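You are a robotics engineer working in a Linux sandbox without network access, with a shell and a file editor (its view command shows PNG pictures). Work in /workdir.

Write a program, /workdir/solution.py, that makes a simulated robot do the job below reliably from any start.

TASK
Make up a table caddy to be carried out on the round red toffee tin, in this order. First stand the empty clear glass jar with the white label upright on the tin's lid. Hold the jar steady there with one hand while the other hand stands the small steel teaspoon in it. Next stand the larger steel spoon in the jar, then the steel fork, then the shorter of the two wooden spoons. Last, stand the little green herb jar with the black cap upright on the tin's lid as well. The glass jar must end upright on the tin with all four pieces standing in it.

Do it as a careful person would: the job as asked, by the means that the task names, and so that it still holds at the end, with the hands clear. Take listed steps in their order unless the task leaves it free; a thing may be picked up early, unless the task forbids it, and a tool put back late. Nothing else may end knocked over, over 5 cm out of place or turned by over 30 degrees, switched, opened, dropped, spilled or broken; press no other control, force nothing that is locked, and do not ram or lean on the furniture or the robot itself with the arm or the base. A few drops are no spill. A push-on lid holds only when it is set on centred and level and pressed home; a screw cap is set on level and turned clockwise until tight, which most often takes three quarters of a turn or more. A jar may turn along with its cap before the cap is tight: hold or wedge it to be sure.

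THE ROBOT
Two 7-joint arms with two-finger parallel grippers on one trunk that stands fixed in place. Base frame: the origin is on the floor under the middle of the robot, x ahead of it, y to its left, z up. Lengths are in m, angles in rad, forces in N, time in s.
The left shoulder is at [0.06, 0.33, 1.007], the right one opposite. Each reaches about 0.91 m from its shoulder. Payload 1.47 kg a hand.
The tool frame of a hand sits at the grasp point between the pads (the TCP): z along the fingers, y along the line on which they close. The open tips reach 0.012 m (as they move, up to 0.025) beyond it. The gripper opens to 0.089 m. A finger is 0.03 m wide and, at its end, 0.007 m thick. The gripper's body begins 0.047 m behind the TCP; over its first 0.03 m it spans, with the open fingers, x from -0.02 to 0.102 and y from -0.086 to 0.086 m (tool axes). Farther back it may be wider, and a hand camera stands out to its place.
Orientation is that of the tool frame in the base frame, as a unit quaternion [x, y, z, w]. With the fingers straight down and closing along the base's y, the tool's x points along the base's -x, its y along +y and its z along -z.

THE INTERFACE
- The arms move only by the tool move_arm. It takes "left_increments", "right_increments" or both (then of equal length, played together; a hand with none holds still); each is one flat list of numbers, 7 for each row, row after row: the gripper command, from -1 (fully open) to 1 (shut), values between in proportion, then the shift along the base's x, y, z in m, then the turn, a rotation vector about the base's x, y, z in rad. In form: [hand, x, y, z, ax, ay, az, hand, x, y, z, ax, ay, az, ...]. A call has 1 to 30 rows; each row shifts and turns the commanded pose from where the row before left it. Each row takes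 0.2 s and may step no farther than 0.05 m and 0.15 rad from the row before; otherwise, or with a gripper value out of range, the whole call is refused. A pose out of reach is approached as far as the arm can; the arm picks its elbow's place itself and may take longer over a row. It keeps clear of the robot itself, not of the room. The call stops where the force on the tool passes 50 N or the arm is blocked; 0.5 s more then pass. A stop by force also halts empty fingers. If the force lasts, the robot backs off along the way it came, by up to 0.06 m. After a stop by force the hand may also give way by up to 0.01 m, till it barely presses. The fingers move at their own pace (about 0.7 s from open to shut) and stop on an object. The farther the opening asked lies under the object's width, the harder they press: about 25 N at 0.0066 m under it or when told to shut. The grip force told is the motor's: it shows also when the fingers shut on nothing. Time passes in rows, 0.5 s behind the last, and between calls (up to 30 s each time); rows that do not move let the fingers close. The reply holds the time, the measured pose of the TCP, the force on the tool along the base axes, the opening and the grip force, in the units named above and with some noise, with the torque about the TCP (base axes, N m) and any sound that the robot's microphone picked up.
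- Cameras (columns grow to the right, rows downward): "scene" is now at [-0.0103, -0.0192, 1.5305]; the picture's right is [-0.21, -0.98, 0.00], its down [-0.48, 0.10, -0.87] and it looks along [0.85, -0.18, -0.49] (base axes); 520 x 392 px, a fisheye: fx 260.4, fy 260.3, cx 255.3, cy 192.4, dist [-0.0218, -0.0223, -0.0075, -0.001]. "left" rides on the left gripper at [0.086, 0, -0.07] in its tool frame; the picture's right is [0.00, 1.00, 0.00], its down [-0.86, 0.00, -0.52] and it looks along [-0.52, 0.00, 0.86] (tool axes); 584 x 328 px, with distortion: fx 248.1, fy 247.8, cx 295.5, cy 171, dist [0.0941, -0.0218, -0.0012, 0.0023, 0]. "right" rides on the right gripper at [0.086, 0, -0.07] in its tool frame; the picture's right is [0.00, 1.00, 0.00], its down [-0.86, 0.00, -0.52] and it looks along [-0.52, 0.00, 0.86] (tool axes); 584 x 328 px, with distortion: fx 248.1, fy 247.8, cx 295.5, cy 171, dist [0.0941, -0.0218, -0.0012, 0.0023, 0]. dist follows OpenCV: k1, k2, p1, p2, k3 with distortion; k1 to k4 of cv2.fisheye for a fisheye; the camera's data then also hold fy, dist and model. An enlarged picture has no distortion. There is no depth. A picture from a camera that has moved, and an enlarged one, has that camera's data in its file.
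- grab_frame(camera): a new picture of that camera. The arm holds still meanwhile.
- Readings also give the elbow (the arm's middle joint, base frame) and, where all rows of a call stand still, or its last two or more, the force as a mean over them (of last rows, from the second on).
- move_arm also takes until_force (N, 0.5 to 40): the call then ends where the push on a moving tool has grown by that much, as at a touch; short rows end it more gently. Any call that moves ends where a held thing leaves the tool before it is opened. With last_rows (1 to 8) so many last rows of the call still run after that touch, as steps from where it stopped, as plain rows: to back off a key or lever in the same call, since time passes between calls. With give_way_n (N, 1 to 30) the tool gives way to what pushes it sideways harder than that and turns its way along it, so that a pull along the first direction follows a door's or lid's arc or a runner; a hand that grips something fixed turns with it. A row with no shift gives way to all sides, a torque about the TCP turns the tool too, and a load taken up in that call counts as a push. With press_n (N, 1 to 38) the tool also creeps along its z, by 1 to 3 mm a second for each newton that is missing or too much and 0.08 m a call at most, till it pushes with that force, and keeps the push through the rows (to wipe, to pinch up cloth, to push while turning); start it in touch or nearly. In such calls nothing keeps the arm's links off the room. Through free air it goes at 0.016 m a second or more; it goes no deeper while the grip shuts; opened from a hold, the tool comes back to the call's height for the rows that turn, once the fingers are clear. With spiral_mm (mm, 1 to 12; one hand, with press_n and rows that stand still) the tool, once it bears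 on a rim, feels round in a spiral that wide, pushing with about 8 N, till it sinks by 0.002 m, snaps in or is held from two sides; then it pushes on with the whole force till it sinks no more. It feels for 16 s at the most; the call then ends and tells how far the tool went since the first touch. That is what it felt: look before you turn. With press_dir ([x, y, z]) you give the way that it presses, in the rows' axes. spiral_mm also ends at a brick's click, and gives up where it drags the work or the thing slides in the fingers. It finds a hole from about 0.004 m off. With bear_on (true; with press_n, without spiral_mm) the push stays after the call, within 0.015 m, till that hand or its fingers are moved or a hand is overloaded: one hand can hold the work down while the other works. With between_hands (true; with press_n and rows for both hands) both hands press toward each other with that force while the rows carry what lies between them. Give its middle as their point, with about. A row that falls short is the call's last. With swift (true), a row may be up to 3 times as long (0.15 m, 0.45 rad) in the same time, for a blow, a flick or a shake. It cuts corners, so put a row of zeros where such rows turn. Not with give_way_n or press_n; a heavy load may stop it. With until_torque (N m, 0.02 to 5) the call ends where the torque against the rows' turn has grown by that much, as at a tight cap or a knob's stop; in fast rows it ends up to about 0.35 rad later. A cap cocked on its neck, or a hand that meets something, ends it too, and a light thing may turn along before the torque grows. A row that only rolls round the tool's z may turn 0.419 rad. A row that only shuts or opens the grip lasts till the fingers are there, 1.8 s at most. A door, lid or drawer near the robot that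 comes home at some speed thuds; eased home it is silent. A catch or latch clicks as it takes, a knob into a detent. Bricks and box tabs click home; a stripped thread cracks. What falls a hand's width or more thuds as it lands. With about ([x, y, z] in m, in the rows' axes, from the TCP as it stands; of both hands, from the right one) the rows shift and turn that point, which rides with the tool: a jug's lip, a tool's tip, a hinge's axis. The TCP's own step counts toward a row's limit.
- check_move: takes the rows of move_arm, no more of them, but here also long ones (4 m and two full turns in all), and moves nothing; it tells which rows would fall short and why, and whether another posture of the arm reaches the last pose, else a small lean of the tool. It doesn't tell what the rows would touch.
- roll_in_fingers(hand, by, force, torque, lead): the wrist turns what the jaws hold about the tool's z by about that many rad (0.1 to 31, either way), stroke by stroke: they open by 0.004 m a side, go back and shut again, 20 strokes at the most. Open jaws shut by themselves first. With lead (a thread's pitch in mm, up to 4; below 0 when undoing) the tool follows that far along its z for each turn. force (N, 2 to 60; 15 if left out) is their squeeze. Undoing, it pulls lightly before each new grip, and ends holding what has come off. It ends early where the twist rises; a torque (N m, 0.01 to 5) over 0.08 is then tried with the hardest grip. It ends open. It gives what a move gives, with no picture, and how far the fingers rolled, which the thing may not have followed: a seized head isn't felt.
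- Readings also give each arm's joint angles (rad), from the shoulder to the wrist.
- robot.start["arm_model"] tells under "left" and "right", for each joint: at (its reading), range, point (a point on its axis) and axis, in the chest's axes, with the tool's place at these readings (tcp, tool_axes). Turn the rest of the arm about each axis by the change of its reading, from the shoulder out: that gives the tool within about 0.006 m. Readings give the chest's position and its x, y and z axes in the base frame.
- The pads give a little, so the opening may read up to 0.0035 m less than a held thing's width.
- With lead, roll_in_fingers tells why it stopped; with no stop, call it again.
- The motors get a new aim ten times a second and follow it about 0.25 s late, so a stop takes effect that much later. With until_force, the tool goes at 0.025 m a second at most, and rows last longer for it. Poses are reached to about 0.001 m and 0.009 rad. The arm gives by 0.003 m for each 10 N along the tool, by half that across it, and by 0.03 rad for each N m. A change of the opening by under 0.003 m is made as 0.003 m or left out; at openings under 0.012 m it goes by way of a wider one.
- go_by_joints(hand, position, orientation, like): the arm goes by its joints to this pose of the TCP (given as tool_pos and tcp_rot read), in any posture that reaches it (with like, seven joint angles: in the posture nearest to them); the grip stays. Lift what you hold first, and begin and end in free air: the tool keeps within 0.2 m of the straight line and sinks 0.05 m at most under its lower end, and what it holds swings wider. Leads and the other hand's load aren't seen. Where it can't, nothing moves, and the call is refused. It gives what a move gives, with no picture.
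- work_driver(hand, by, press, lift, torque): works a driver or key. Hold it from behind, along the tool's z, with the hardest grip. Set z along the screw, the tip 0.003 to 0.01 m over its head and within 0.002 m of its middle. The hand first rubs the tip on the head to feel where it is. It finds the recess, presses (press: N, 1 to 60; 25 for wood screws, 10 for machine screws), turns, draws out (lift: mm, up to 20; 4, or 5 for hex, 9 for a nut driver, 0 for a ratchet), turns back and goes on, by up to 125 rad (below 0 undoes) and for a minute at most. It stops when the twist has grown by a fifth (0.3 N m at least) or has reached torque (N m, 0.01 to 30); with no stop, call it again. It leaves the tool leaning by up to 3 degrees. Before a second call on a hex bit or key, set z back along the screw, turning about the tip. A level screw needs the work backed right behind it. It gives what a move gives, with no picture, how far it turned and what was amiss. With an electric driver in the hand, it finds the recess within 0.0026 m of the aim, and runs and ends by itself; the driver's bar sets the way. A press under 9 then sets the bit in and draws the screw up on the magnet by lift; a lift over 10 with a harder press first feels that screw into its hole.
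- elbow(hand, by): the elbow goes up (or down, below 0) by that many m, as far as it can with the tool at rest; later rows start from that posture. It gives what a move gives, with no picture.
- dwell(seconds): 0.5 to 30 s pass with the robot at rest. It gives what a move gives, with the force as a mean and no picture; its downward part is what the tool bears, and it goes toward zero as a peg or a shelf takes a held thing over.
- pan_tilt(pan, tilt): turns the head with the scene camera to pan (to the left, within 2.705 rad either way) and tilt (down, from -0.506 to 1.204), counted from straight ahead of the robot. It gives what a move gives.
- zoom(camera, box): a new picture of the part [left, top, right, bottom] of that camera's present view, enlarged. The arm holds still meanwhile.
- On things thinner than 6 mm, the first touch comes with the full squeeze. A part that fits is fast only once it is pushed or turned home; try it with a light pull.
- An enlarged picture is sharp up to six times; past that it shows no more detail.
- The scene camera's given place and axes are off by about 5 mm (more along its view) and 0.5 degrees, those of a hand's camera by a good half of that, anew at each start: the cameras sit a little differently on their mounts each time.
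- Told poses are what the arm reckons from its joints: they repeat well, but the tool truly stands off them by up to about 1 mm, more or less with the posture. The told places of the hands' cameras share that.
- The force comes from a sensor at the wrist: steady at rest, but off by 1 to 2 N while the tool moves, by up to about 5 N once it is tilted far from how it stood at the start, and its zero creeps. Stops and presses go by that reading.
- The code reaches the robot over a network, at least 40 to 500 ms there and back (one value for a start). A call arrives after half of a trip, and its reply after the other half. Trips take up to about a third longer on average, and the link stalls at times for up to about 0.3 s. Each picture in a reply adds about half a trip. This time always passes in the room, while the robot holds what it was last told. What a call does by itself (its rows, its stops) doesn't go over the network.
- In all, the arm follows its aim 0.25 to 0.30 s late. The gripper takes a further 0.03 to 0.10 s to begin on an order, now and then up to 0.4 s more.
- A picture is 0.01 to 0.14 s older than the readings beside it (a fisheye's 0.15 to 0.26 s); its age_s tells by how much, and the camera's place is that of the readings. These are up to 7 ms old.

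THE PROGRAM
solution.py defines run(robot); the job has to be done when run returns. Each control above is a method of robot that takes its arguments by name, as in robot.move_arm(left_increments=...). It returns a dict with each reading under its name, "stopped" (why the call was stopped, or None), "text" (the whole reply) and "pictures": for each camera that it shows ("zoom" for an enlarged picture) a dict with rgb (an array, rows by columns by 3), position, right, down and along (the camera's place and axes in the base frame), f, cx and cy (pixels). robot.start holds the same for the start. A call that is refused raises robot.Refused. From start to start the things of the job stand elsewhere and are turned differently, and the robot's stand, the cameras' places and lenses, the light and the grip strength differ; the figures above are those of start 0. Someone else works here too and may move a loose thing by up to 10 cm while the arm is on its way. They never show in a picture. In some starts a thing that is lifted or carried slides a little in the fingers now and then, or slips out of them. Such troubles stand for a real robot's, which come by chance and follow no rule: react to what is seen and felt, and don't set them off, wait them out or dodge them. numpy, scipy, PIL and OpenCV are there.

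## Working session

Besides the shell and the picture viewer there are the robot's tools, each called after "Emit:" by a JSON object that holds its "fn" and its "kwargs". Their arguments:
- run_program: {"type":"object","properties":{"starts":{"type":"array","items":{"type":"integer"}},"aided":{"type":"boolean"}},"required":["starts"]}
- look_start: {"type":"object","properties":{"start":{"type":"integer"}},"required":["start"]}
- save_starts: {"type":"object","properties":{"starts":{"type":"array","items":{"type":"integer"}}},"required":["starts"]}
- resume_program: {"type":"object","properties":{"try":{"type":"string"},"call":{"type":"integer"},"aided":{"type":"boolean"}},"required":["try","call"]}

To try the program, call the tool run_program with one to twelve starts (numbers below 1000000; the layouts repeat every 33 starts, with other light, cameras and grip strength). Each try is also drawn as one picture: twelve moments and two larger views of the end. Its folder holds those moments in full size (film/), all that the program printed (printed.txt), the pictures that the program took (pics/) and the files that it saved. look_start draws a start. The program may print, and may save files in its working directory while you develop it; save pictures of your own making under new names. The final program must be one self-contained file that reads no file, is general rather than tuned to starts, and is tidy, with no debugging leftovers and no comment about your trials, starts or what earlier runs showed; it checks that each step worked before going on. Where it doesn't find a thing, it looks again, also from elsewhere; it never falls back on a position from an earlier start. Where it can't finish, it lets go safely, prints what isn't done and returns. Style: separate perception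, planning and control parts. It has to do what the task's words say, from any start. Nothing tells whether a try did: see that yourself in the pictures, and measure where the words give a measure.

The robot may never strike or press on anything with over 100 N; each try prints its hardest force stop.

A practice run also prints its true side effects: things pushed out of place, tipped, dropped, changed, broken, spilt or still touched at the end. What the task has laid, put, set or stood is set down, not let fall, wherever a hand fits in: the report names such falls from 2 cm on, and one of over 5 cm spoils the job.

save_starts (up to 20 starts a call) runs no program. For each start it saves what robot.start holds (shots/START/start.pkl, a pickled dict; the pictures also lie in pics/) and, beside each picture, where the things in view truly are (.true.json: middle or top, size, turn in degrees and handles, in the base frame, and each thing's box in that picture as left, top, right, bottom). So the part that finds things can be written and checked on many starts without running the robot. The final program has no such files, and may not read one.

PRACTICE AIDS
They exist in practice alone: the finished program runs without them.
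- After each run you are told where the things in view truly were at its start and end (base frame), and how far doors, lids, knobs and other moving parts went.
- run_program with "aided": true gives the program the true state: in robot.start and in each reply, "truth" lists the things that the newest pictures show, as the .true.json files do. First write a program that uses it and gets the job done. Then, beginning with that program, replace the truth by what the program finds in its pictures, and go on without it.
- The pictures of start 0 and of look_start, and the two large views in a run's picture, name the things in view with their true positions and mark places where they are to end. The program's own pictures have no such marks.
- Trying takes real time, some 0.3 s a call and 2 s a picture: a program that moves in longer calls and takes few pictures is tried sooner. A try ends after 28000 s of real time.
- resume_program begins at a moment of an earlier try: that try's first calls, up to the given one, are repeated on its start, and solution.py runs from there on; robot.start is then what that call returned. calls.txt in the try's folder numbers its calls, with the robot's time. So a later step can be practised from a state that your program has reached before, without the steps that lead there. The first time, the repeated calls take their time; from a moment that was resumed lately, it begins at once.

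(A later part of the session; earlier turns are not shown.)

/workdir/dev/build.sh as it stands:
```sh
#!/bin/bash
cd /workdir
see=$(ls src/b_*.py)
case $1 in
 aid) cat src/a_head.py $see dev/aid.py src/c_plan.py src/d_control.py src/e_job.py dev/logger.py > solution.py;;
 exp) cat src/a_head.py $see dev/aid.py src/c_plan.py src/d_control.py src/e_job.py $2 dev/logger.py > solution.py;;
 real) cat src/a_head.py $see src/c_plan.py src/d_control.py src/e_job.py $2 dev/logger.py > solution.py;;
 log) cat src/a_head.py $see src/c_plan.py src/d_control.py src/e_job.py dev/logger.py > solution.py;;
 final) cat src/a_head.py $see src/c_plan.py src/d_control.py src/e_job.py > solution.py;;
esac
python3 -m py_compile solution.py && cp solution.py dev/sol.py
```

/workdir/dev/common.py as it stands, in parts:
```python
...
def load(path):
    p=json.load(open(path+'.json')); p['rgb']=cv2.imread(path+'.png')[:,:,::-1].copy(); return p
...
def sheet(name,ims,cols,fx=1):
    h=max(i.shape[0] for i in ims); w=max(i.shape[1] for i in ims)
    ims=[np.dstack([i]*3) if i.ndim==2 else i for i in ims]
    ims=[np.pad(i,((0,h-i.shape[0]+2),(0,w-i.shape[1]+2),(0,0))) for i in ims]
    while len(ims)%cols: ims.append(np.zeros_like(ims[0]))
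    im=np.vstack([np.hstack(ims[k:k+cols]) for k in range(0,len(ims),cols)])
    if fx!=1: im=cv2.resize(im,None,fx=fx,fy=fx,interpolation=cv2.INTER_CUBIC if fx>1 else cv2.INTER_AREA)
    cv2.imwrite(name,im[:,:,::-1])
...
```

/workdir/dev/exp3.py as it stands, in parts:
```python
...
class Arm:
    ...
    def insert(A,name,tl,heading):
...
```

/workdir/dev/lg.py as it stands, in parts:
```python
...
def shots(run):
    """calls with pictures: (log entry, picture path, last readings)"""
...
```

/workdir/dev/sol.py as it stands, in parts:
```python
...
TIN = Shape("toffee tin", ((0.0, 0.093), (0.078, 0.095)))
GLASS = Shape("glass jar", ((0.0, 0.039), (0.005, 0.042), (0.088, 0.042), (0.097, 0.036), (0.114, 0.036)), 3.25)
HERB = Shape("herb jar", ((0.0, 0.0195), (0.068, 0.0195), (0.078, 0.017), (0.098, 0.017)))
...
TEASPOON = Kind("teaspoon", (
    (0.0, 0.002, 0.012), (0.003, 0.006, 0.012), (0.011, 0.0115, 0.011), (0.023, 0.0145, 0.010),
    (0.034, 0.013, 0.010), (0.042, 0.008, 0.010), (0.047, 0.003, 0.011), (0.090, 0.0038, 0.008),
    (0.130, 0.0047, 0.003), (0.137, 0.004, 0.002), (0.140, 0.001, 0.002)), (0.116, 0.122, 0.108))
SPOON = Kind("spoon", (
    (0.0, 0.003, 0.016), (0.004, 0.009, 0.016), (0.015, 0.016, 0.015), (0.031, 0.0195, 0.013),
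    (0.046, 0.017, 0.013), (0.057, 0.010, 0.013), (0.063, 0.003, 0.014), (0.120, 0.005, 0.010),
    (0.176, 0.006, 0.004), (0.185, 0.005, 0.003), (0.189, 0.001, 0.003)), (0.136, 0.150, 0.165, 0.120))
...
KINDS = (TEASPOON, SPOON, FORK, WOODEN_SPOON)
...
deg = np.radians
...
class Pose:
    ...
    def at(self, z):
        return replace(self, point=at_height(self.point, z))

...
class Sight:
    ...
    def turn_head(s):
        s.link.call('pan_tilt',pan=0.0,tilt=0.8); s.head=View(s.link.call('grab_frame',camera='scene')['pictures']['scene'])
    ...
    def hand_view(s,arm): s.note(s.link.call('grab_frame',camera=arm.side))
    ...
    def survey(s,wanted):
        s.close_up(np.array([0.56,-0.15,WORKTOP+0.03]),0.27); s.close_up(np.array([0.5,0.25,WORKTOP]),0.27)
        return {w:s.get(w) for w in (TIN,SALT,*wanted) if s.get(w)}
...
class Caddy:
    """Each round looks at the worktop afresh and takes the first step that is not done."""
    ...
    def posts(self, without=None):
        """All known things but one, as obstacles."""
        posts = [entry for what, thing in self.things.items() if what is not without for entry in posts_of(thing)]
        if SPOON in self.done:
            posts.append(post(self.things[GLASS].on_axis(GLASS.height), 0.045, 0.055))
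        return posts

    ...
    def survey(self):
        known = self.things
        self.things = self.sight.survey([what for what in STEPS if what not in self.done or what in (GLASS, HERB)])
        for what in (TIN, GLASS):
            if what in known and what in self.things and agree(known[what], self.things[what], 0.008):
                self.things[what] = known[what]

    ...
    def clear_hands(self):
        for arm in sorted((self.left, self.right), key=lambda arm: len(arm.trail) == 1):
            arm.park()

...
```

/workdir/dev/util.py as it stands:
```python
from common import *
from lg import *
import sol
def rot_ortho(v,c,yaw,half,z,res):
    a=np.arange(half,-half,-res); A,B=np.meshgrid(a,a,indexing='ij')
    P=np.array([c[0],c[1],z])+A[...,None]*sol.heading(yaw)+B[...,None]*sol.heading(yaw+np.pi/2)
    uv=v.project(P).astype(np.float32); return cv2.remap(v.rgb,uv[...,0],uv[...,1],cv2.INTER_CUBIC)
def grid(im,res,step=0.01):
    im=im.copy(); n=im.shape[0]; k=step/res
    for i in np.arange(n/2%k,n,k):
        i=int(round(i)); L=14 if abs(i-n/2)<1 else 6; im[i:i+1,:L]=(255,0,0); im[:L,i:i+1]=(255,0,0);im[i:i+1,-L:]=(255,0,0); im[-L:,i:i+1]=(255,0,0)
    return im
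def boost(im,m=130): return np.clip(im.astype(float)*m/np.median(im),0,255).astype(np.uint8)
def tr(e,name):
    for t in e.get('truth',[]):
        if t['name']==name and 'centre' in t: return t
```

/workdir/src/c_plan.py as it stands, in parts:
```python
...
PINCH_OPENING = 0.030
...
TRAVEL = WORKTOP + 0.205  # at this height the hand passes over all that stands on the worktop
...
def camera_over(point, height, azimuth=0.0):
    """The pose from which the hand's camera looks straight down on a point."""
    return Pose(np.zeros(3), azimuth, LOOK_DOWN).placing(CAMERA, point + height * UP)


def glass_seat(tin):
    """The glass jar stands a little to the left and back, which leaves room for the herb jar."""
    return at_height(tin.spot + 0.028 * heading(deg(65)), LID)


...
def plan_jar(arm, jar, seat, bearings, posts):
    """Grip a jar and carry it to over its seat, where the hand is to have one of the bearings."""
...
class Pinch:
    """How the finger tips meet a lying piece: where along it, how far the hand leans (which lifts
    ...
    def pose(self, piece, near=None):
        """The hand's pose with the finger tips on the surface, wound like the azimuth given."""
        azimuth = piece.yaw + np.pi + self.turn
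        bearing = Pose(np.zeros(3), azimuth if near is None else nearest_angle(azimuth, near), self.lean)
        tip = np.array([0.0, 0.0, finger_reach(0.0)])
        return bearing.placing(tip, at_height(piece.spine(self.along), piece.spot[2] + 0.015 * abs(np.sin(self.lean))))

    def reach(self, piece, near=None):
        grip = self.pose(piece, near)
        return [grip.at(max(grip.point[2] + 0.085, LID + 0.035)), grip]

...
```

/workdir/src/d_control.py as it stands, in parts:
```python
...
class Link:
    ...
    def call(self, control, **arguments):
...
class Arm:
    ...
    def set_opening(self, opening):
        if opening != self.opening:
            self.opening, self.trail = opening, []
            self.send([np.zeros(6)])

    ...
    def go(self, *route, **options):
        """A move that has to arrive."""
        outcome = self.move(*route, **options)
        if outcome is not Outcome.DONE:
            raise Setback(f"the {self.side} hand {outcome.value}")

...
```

```bash
cd /workdir; python3 dev/lg.py 010_start3 0 140 | cut -c1-170 | head -150; ls runs/010_start3 runs/010_start3/pics | head -80
```

```text
0 start _run_code<_run_module_as_main:203 t0 
1 pan_ti turn_head<_run_code
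2 grab_f turn_head<_run_code
3 move_a park<clear_han t8 L(0.330 0.421 1.151|  -0 17) g88.9 F[0, 0, 0]
4 move_a park<clear_han t15 R(0.331 -0.419 1.149|   0 17) g88.9 F[0, 1, 1]
5 zoom close_up<survey
6 zoom close_up<survey
7 move_a go<look_down t19 R(0.443 -0.029 1.166|   0 31) g88.9 F[-1, 1, 1]
8 grab_f hand_view<close_loo
9 move_a go<look_down t22 R(0.697 -0.185 1.165|   0 31) g88.9 F[0, 0, 0]
10 grab_f hand_view<close_loo
11 move_a go<lift_jar t26 R(0.734 -0.192 1.053|  82 72) g88.9 F[-1, -2, -2]
12 grab_f hand_view<close_loo
13 move_a go<creep t31 R(0.734 -0.192 0.968|  82 72) g88.9 F[0, -1, 1]
14 move_a set_openi<take t33 R(0.733 -0.192 0.967|  82 72) g83.2 F[0, 0, 0]
15 move_a go<lift_jar t35 R(0.639 -0.180 1.067|  82 72) g83.2 F[0, -1, -3]
16 move_a go<lift_jar t38 R(0.492 -0.010 1.066|  85 72) g83.2 F[0, -1, -3]
17 zoom close_up<check
18 move_a feel<set_down_ t41 R(0.491 -0.010 1.045|  85 72) g83.2 F[0, -1, -2] STOP stopped in row 2 (right hand
19 move_a set_openi<let_go t42 R(0.492 -0.010 1.045|  85 72) g88.9 F[0, -1, -1]
20 move_a go<stand_gla t44 R(0.492 -0.011 1.152|  85 72) g88.9 F[0, -1, -1]
21 move_a go<look_down t48 R(0.455 -0.003 1.199|   0 31) g88.9 F[0, 1, 1]
22 grab_f hand_view<close_loo
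23 move_a park<clear_han t51 R(0.330 -0.419 1.151|   0 17) g88.9 F[0, 1, 0]
24 go_by_ park<clear_han t56 R(0.330 -0.420 1.150|   0 17) g88.9 F[0, 1, 0]
25 zoom close_up<survey
26 zoom close_up<survey
27 move_a set_openi<hover_ove t58 R(0.330 -0.420 1.150|  -0 17) g29.6 F[0, 1, 0]
28 move_a go<hover_ove t62 R(0.535 -0.162 1.115| -91 -0) g29.6 F[0, 0, 0]
29 move_a go<creep t66 R(0.536 -0.162 1.023| -91 -0) g29.6 F[0, 0, 0]
30 grab_f hand_view<close_loo
31 move_a set_openi<slide_int t68 R(0.535 -0.162 1.023| -91 -0) g0.0 F[0, 0, 0]
32 move_a feel<slide_int t72 R(0.536 -0.162 0.947| -91 -0) g0.0 F[0, 0, 2] STOP stopped in row 5 (right hand
33 move_a slide_int<stand_pie t74 R(0.580 -0.208 0.948| -91 -0) g0.0 F[-2, 2, 4]
34 move_a park<slide_int t77 R(0.580 -0.209 1.112| -91  0) g0.0 F[0, 0, 0]
35 move_a park<slide_int t81 R(0.331 -0.420 1.147|   0 17) g0.0 F[0, 0, 1]
36 zoom close_up<survey
37 zoom close_up<survey
38 move_a go<steady_gl t87 L(0.498 0.072 1.035| -95 85) g88.9 F[1, 0, 0]
39 grab_f hand_view<close_loo
40 move_a go<creep t91 L(0.492 0.003 1.035| -95 85) g88.9 F[0, 0, 0]
41 move_a set_openi<take t92 L(0.493 0.003 1.035| -95 85) g83.2 F[0, 1, 0]
42 move_a set_openi<hover_ove t93 R(0.331 -0.421 1.147|   0 17) g30.0 F[0, 1, 0]
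43 move_a go<hover_ove t100 R(0.523 -0.201 1.114| 179  0) g30.0 F[0, -1, 0]
44 move_a go<creep t104 R(0.523 -0.200 1.022| 179  0) g30.0 F[0, 0, 0]
45 grab_f hand_view<close_loo
46 move_a feel<pick_up_p t109 R(0.523 -0.201 0.935| 179  0) g30.0 F[0, 0, 1] STOP stopped in row 5 (right hand
47 move_a set_openi<take t110 R(0.523 -0.200 0.935| 179  0) g9.1 F[0, 0, 0]
48 move_a go<pick_up_p t113 R(0.523 -0.199 1.115| 179  0) g9.1 F[0, 0, 0]
49 move_a go<measure_h t119 R(0.484 -0.128 1.216|  22 54) g8.7 F[-1, 1, 0]
50 move_a go<measure_h t122 R(0.468 -0.099 1.258| 104 76) g8.7 F[1, -1, -2]
51 zoom close_up<measure_h
52 move_a go<measure_h t125 R(0.499 0.008 1.257|  62 76) g8.7 F[0, 0, -1]
53 zoom close_up<measure_h
54 move_a go<stand_pie t126 R(0.496 0.004 1.237|  62 76) g8.7 F[0, 0, 0]
55 move_a feel<stand_pie t132 R(0.489 -0.008 1.110|  62 76) g8.7 F[-1, 0, 1] STOP stopped in row 8 (right hand
56 move_a set_openi<let_go t134 R(0.490 -0.009 1.111|  62 76) g26.2 F[0, 0, 2]
57 move_a park<stand_pie t136 R(0.466 -0.052 1.130|  62 76) g27.0 F[0, 0, 0]
58 move_a park<stand_pie t140 R(0.329 -0.422 1.151|  -0 17) g27.0 F[0, 1, 1]
59 move_a set_openi<let_go t141 L(0.493 0.003 1.036| -95 85) g88.9 F[0, 0, 0]
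60 move_a park<clear_han t143 L(0.500 0.093 1.035| -95 85) g88.9 F[0, 1, 0]
61 move_a park<clear_han t145 L(0.500 0.093 1.116| -95 84) g88.9 F[0, 0, 0]
62 move_a park<clear_han t150 L(0.329 0.421 1.150|  -0 17) g88.9 F[0, 0, 1]
63 zoom close_up<survey
64 zoom close_up<survey
65 move_a set_openi<hover_ove t152 L(0.330 0.421 1.150|  -0 17) g29.6 F[0, 0, 0]
66 move_a go<hover_ove t155 L(0.455 0.232 1.115|  90 -0) g29.6 F[0, 0, 0]
67 move_a go<creep t159 L(0.455 0.233 1.022|  90 -0) g29.6 F[0, 0, 0]
68 grab_f hand_view<close_loo
69 move_a feel<pick_up_p t164 L(0.455 0.233 0.935|  90 -0) g29.6 F[0, 0, 2] STOP stopped in row 5 (left hand)
70 move_a set_openi<take t166 L(0.455 0.233 0.935|  90 -0) g11.8 F[0, 0, 1]
71 move_a go<pick_up_p t168 L(0.455 0.233 1.115|  90 -0) g11.8 F[0, 0, 0]
72 move_a go<measure_h t175 L(0.467 0.082 1.280|-104 77) g11.8 F[0, 0, -1]
73 zoom close_up<measure_h
74 move_a go<measure_h t177 L(0.502 -0.024 1.280| -63 77) g11.8 F[0, 0, 0]
75 zoom close_up<measure_h
76 move_a go<stand_pie t179 L(0.499 -0.021 1.260| -62 77) g11.8 F[0, 0, 0]
77 move_a feel<stand_pie t185 L(0.493 -0.007 1.128| -62 77) g11.8 F[1, 0, 0] STOP stopped in row 9 (left hand)
78 move_a set_openi<let_go t186 L(0.493 -0.007 1.128| -62 77) g29.6 F[1, 0, 0]
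79 move_a park<stand_pie t188 L(0.469 0.037 1.149| -62 77) g29.6 F[1, 0, 0]
80 move_a park<stand_pie t192 L(0.328 0.420 1.151|  -0 17) g29.6 F[0, 0, 0]
81 zoom close_up<survey
82 zoom close_up<survey
83 move_a set_openi<hover_ove t194 L(0.328 0.420 1.150|  -1 17) g29.6 F[0, 0, 0]
84 move_a go<hover_ove t197 L(0.518 0.241 1.116|  90 -0) g29.6 F[0, 0, 0]
85 move_a go<creep t202 L(0.518 0.240 1.024|  90 -0) g29.6 F[0, 0, 0]
86 grab_f hand_view<close_loo
87 move_a feel<pick_up_p t207 L(0.518 0.240 0.935|  90 -0) g29.6 F[0, 0, 1] STOP stopped in row 5 (left hand)
88 move_a set_openi<take t208 L(0.518 0.240 0.935|  90 -0) g10.3 F[0, 0, 1]
89 move_a go<pick_up_p t211 L(0.518 0.240 1.114|  90 -0) g10.3 F[0, 0, 0]
90 move_a go<measure_h t217 L(0.464 0.082 1.280|-104 78) g10.3 F[0, 1, 0]
91 zoom close_up<measure_h
92 move_a go<measure_h t220 L(0.499 -0.025 1.280| -62 78) g10.3 F[0, 0, 1]
93 zoom close_up<measure_h
94 move_a go<stand_pie t221 L(0.498 -0.021 1.260| -62 78) g10.3 F[0, 0, 0]
95 move_a feel<stand_pie t227 L(0.491 -0.009 1.139| -62 78) g10.3 F[0, 0, 0] STOP stopped in row 8 (left hand)
96 move_a set_openi<let_go t228 L(0.492 -0.010 1.139| -62 78) g28.1 F[0, 0, 0]
97 move_a park<stand_pie t230 L(0.468 0.035 1.159| -62 78) g28.1 F[0, 0, 1]
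98 move_a park<stand_pie t234 L(0.327 0.420 1.151|  -0 17) g28.1 F[0, 0, 1]
99 zoom close_up<survey
100 zoom close_up<survey
101 move_a set_openi<hover_ove t236 L(0.327 0.420 1.151|  -0 17) g31.2 F[0, 0, 0]
102 move_a go<hover_ove t240 L(0.387 0.162 1.116| -91 -0) g31.2 F[0, 1, 0]
103 move_a go<creep t244 L(0.387 0.163 1.024| -90  0) g31.2 F[0, 0, 1]
104 grab_f hand_view<close_loo
105 move_a feel<pick_up_p t249 L(0.387 0.162 0.935| -90  0) g22.4 F[0, 0, 1] STOP stopped in row 5 (left hand)
106 move_a set_openi<take t250 L(0.387 0.162 0.935| -90  0) g9.1 F[0, 0, 1]
107 move_a go<pick_up_p t253 L(0.387 0.162 1.115| -90  0) g9.1 F[0, 1, 0]
108 move_a go<measure_h t257 L(0.462 0.077 1.303|-104 73) g9.1 F[0, 1, 0]
109 zoom close_up<measure_h
110 move_a go<measure_h t259 L(0.501 -0.028 1.303| -62 74) g9.1 F[0, 0, 0]
111 zoom close_up<measure_h
112 move_a go<stand_pie t261 L(0.500 -0.025 1.282| -62 74) g9.1 F[0, 0, 0]
113 move_a feel<stand_pie t267 L(0.492 -0.013 1.161| -62 73) g9.1 F[0, 0, 1] STOP stopped in row 8 (left hand)
114 move_a set_openi<let_go t268 L(0.493 -0.013 1.161| -62 73) g27.0 F[1, 0, 0]
115 move_a park<stand_pie t270 L(0.469 0.031 1.181| -62 73) g27.0 F[0, 0, 0]
116 move_a park<stand_pie t274 L(0.326 0.419 1.150|  -1 17) g27.0 F[0, 0, 1]
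117 go_by_ park<stand_pie t276 L(0.330 0.420 1.150|  -0 17) g27.0 F[0, 0, 0]
118 zoom close_up<survey
119 zoom close_up<survey
120 move_a set_openi<look_down t278 R(0.329 -0.422 1.151|  -0 17) g88.9 F[0, 0, 0]
121 move_a go<look_down t280 R(0.346 -0.177 1.166|  -0 31) g88.9 F[0, 0, 1]
122 grab_f hand_view<close_loo
123 move_a set_openi<lift_jar t282 R(0.346 -0.177 1.166|  -0 31) g66.9 F[-1, 1, 1]
124 move_a go<lift_jar t285 R(0.378 -0.183 1.039|  48 72) g66.9 F[0, 0, 0]
125 grab_f hand_view<close_loo
126 move_a go<creep t290 R(0.379 -0.183 0.957|  48 72) g66.9 F[0, 0, 0]
127 move_a set_openi<take t291 R(0.379 -0.183 0.957|  48 72) g38.8 F[0, 0, 0]
128 move_a go<lift_jar t293 R(0.379 -0.182 1.058|  48 72) g38.8 F[0, 0, -1]
129 move_a go<lift_jar t295 R(0.452 -0.090 1.057|  59 72) g38.8 F[0, -1, -1]
130 zoom close_up<check
131 move_a feel<set_down_ t297 R(0.452 -0.090 1.035|  59 72) g38.8 F[0, 0, 0] STOP stopped in row 2 (right hand
132 move_a set_openi<let_go t299 R(0.451 -0.090 1.035|  59 72) g56.6 F[0, 0, 0]
133 move_a park<clear_han t301 R(0.416 -0.149 1.035|  59 72) g56.2 F[0, 0, 0]
134 move_a park<clear_han t302 R(0.416 -0.149 1.116|  59 72) g56.2 F[0, 0, 0]
135 move_a park<clear_han t306 R(0.330 -0.422 1.150|  -0 17) g56.2 F[-1, 0, 0]
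136 zoom close_up<survey
137 zoom close_up<survey
runs/010_start3:
calls.txt
film
film.png
log.jsonl
pics
printed.txt
solution.py

runs/010_start3/pics:
000_left.json
000_left.png
000_right.json
000_right.png
000_scene.json
000_scene.png
002_scene.json
002_scene.png
007_zoom.json
007_zoom.png
008_zoom.json
008_zoom.png
010_right.json
010_right.png
013_right.json
013_right.png
015_right.json
015_right.png
023_zoom.json
023_zoom.png
029_right.json
029_right.png
033_zoom.json
033_zoom.png
034_zoom.json
034_zoom.png
040_right.json
040_right.png
049_zoom.json
049_zoom.png
050_zoom.json
050_zoom.png
053_left.json
053_left.png
061_right.json
061_right.png
069_zoom.json
069_zoom.png
071_zoom.json
071_zoom.png
084_zoom.json
084_zoom.png
085_zoom.json
085_zoom.png
090_left.json
090_left.png
097_zoom.json
097_zoom.png
099_zoom.json
099_zoom.png
106_zoom.json
106_zoom.png
107_zoom.json
107_zoom.png
112_left.json
112_left.png
118_zoom.json
118_zoom.png
121_zoom.json
121_zoom.png
128_zoom.json
128_zoom.png
129_zoom.json
129_zoom.png
133_left.json
133_left.png
139_zoom.json
139_zoom.png
141_zoom.json
141_zoom.png
```

```bash
cd /workdir/dev; cat > /tmp/a.py <<'E'
import sys; sys.path.insert(0,'/workdir/dev')
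from util import *
S=shots('010_start3')
ims=[load(p)['rgb'] for e,p,l in S if e['n'] in (5,6,25,136)]
sheet('/workdir/dev/v.png',ims,2,1.3)
ims=[load(p)['rgb'] for e,p,l in S if e['n'] in (8,10,12,22,30,39,45,68,86,104,122,125)]
sheet('/workdir/dev/v2.png',ims,3)
E
python3 /tmp/a.py
```

```text
(no output)
```

View /workdir/dev/v.png

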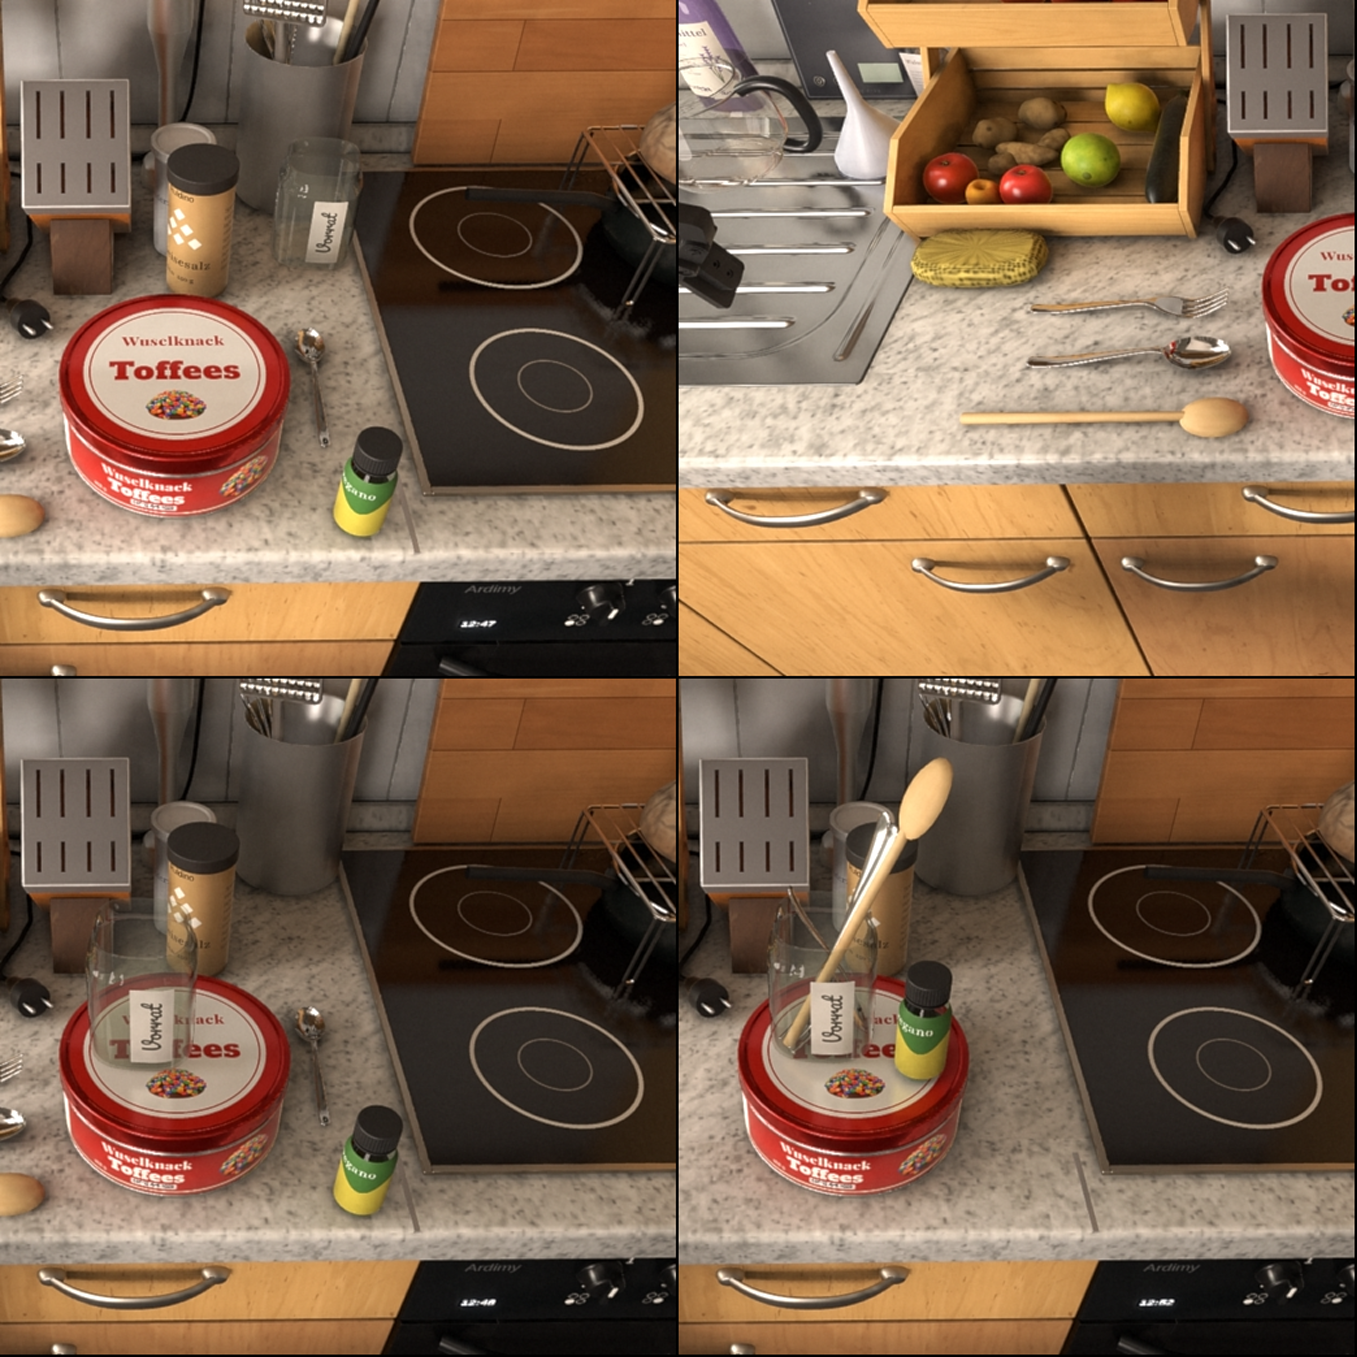

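View /workdir/dev/v2.png

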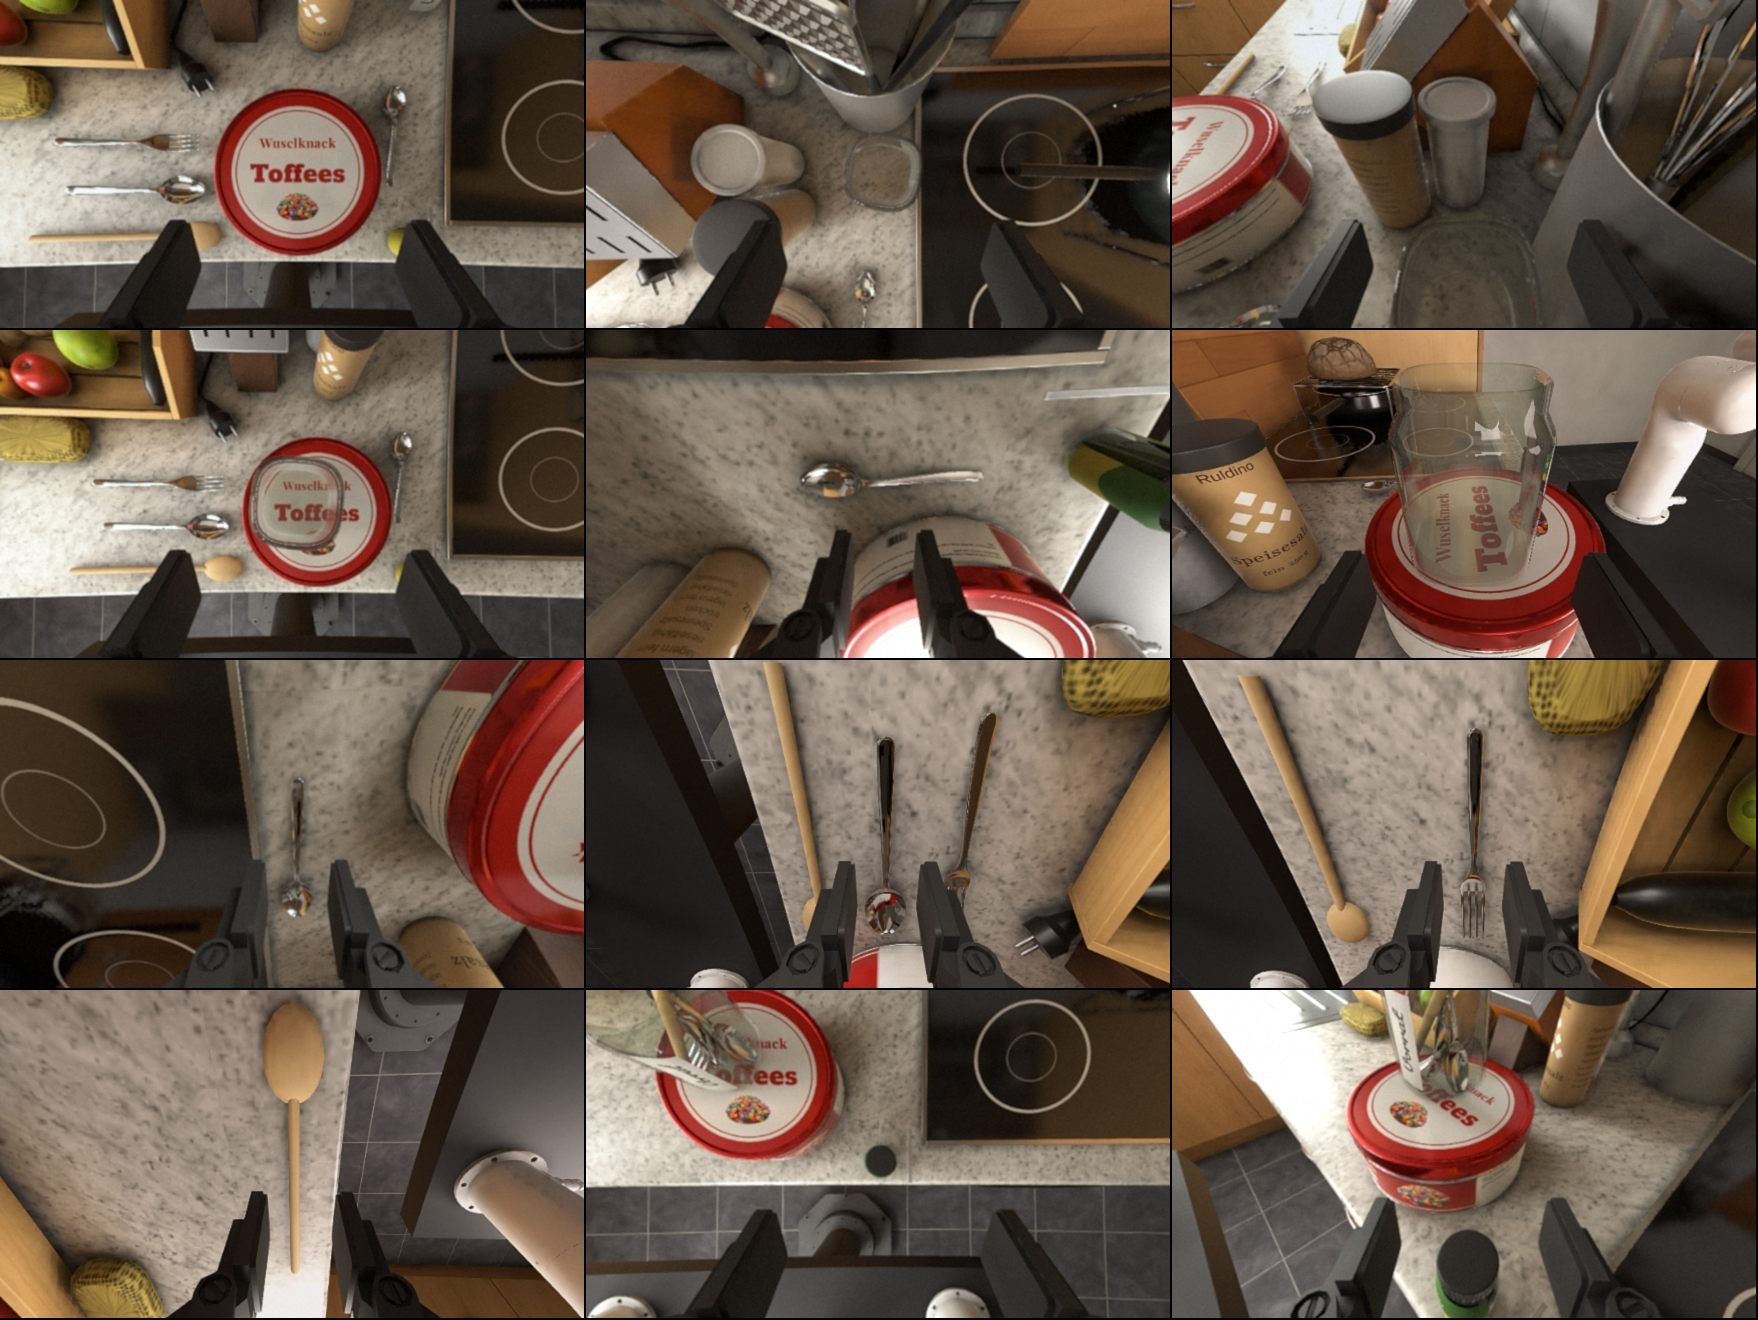

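```bash
cd /workdir; cat > dev/exp4.py <<'E'


def run(robot):
    c=Caddy(robot); S=c.sight; S.turn_head(); c.clear_hands(); c.survey(); R,L=c.right,c.left; T=c.things
    def full(arm): c.link.call('zoom',camera=arm.side,box=[0,0,584,328])
    def near(arm): c.link.call('zoom',camera=arm.side,box=[146,82,438,246])
    try:
        R.go(camera_over(T[TIN].spot,0.36)); S.hand_view(R); full(R)
        R.go(camera_over(T[GLASS].spot,0.36)); S.hand_view(R); near(R)
        p=plan_jar(R,T[GLASS],glass_seat(T[TIN]),deg([0,12,24,85,100]),c.posts(GLASS))
        R.go(*p.reach[:2],step=0.03); S.hand_view(R); R.go(R.pose.at(TRAVEL+0.03))
        R.go(camera_over(T[HERB].spot+[0.06,0,0],0.33)); S.hand_view(R)
        h=Pinch(TEASPOON.grips[0]).reach(T[TEASPOON],2.0)[0]; R.set_opening(PINCH_OPENING); R.go(h.at(TRAVEL),h.at(1.045)); S.hand_view(R)
        L.go(camera_over(T[SPOON].spot+[0.05,0,0],0.33)); S.hand_view(L)
        k=KINDS[1+int(abs(T[TIN].spot[0])*1e4)%3]; h=Pinch(k.grips[0]).reach(T[k],0.0)[0]; L.set_opening(PINCH_OPENING); L.go(h.at(TRAVEL),h); S.hand_view(L)
    except Setback as s: print(s)
E
dev/build.sh exp dev/exp4.py
```

```text
(no output)
```

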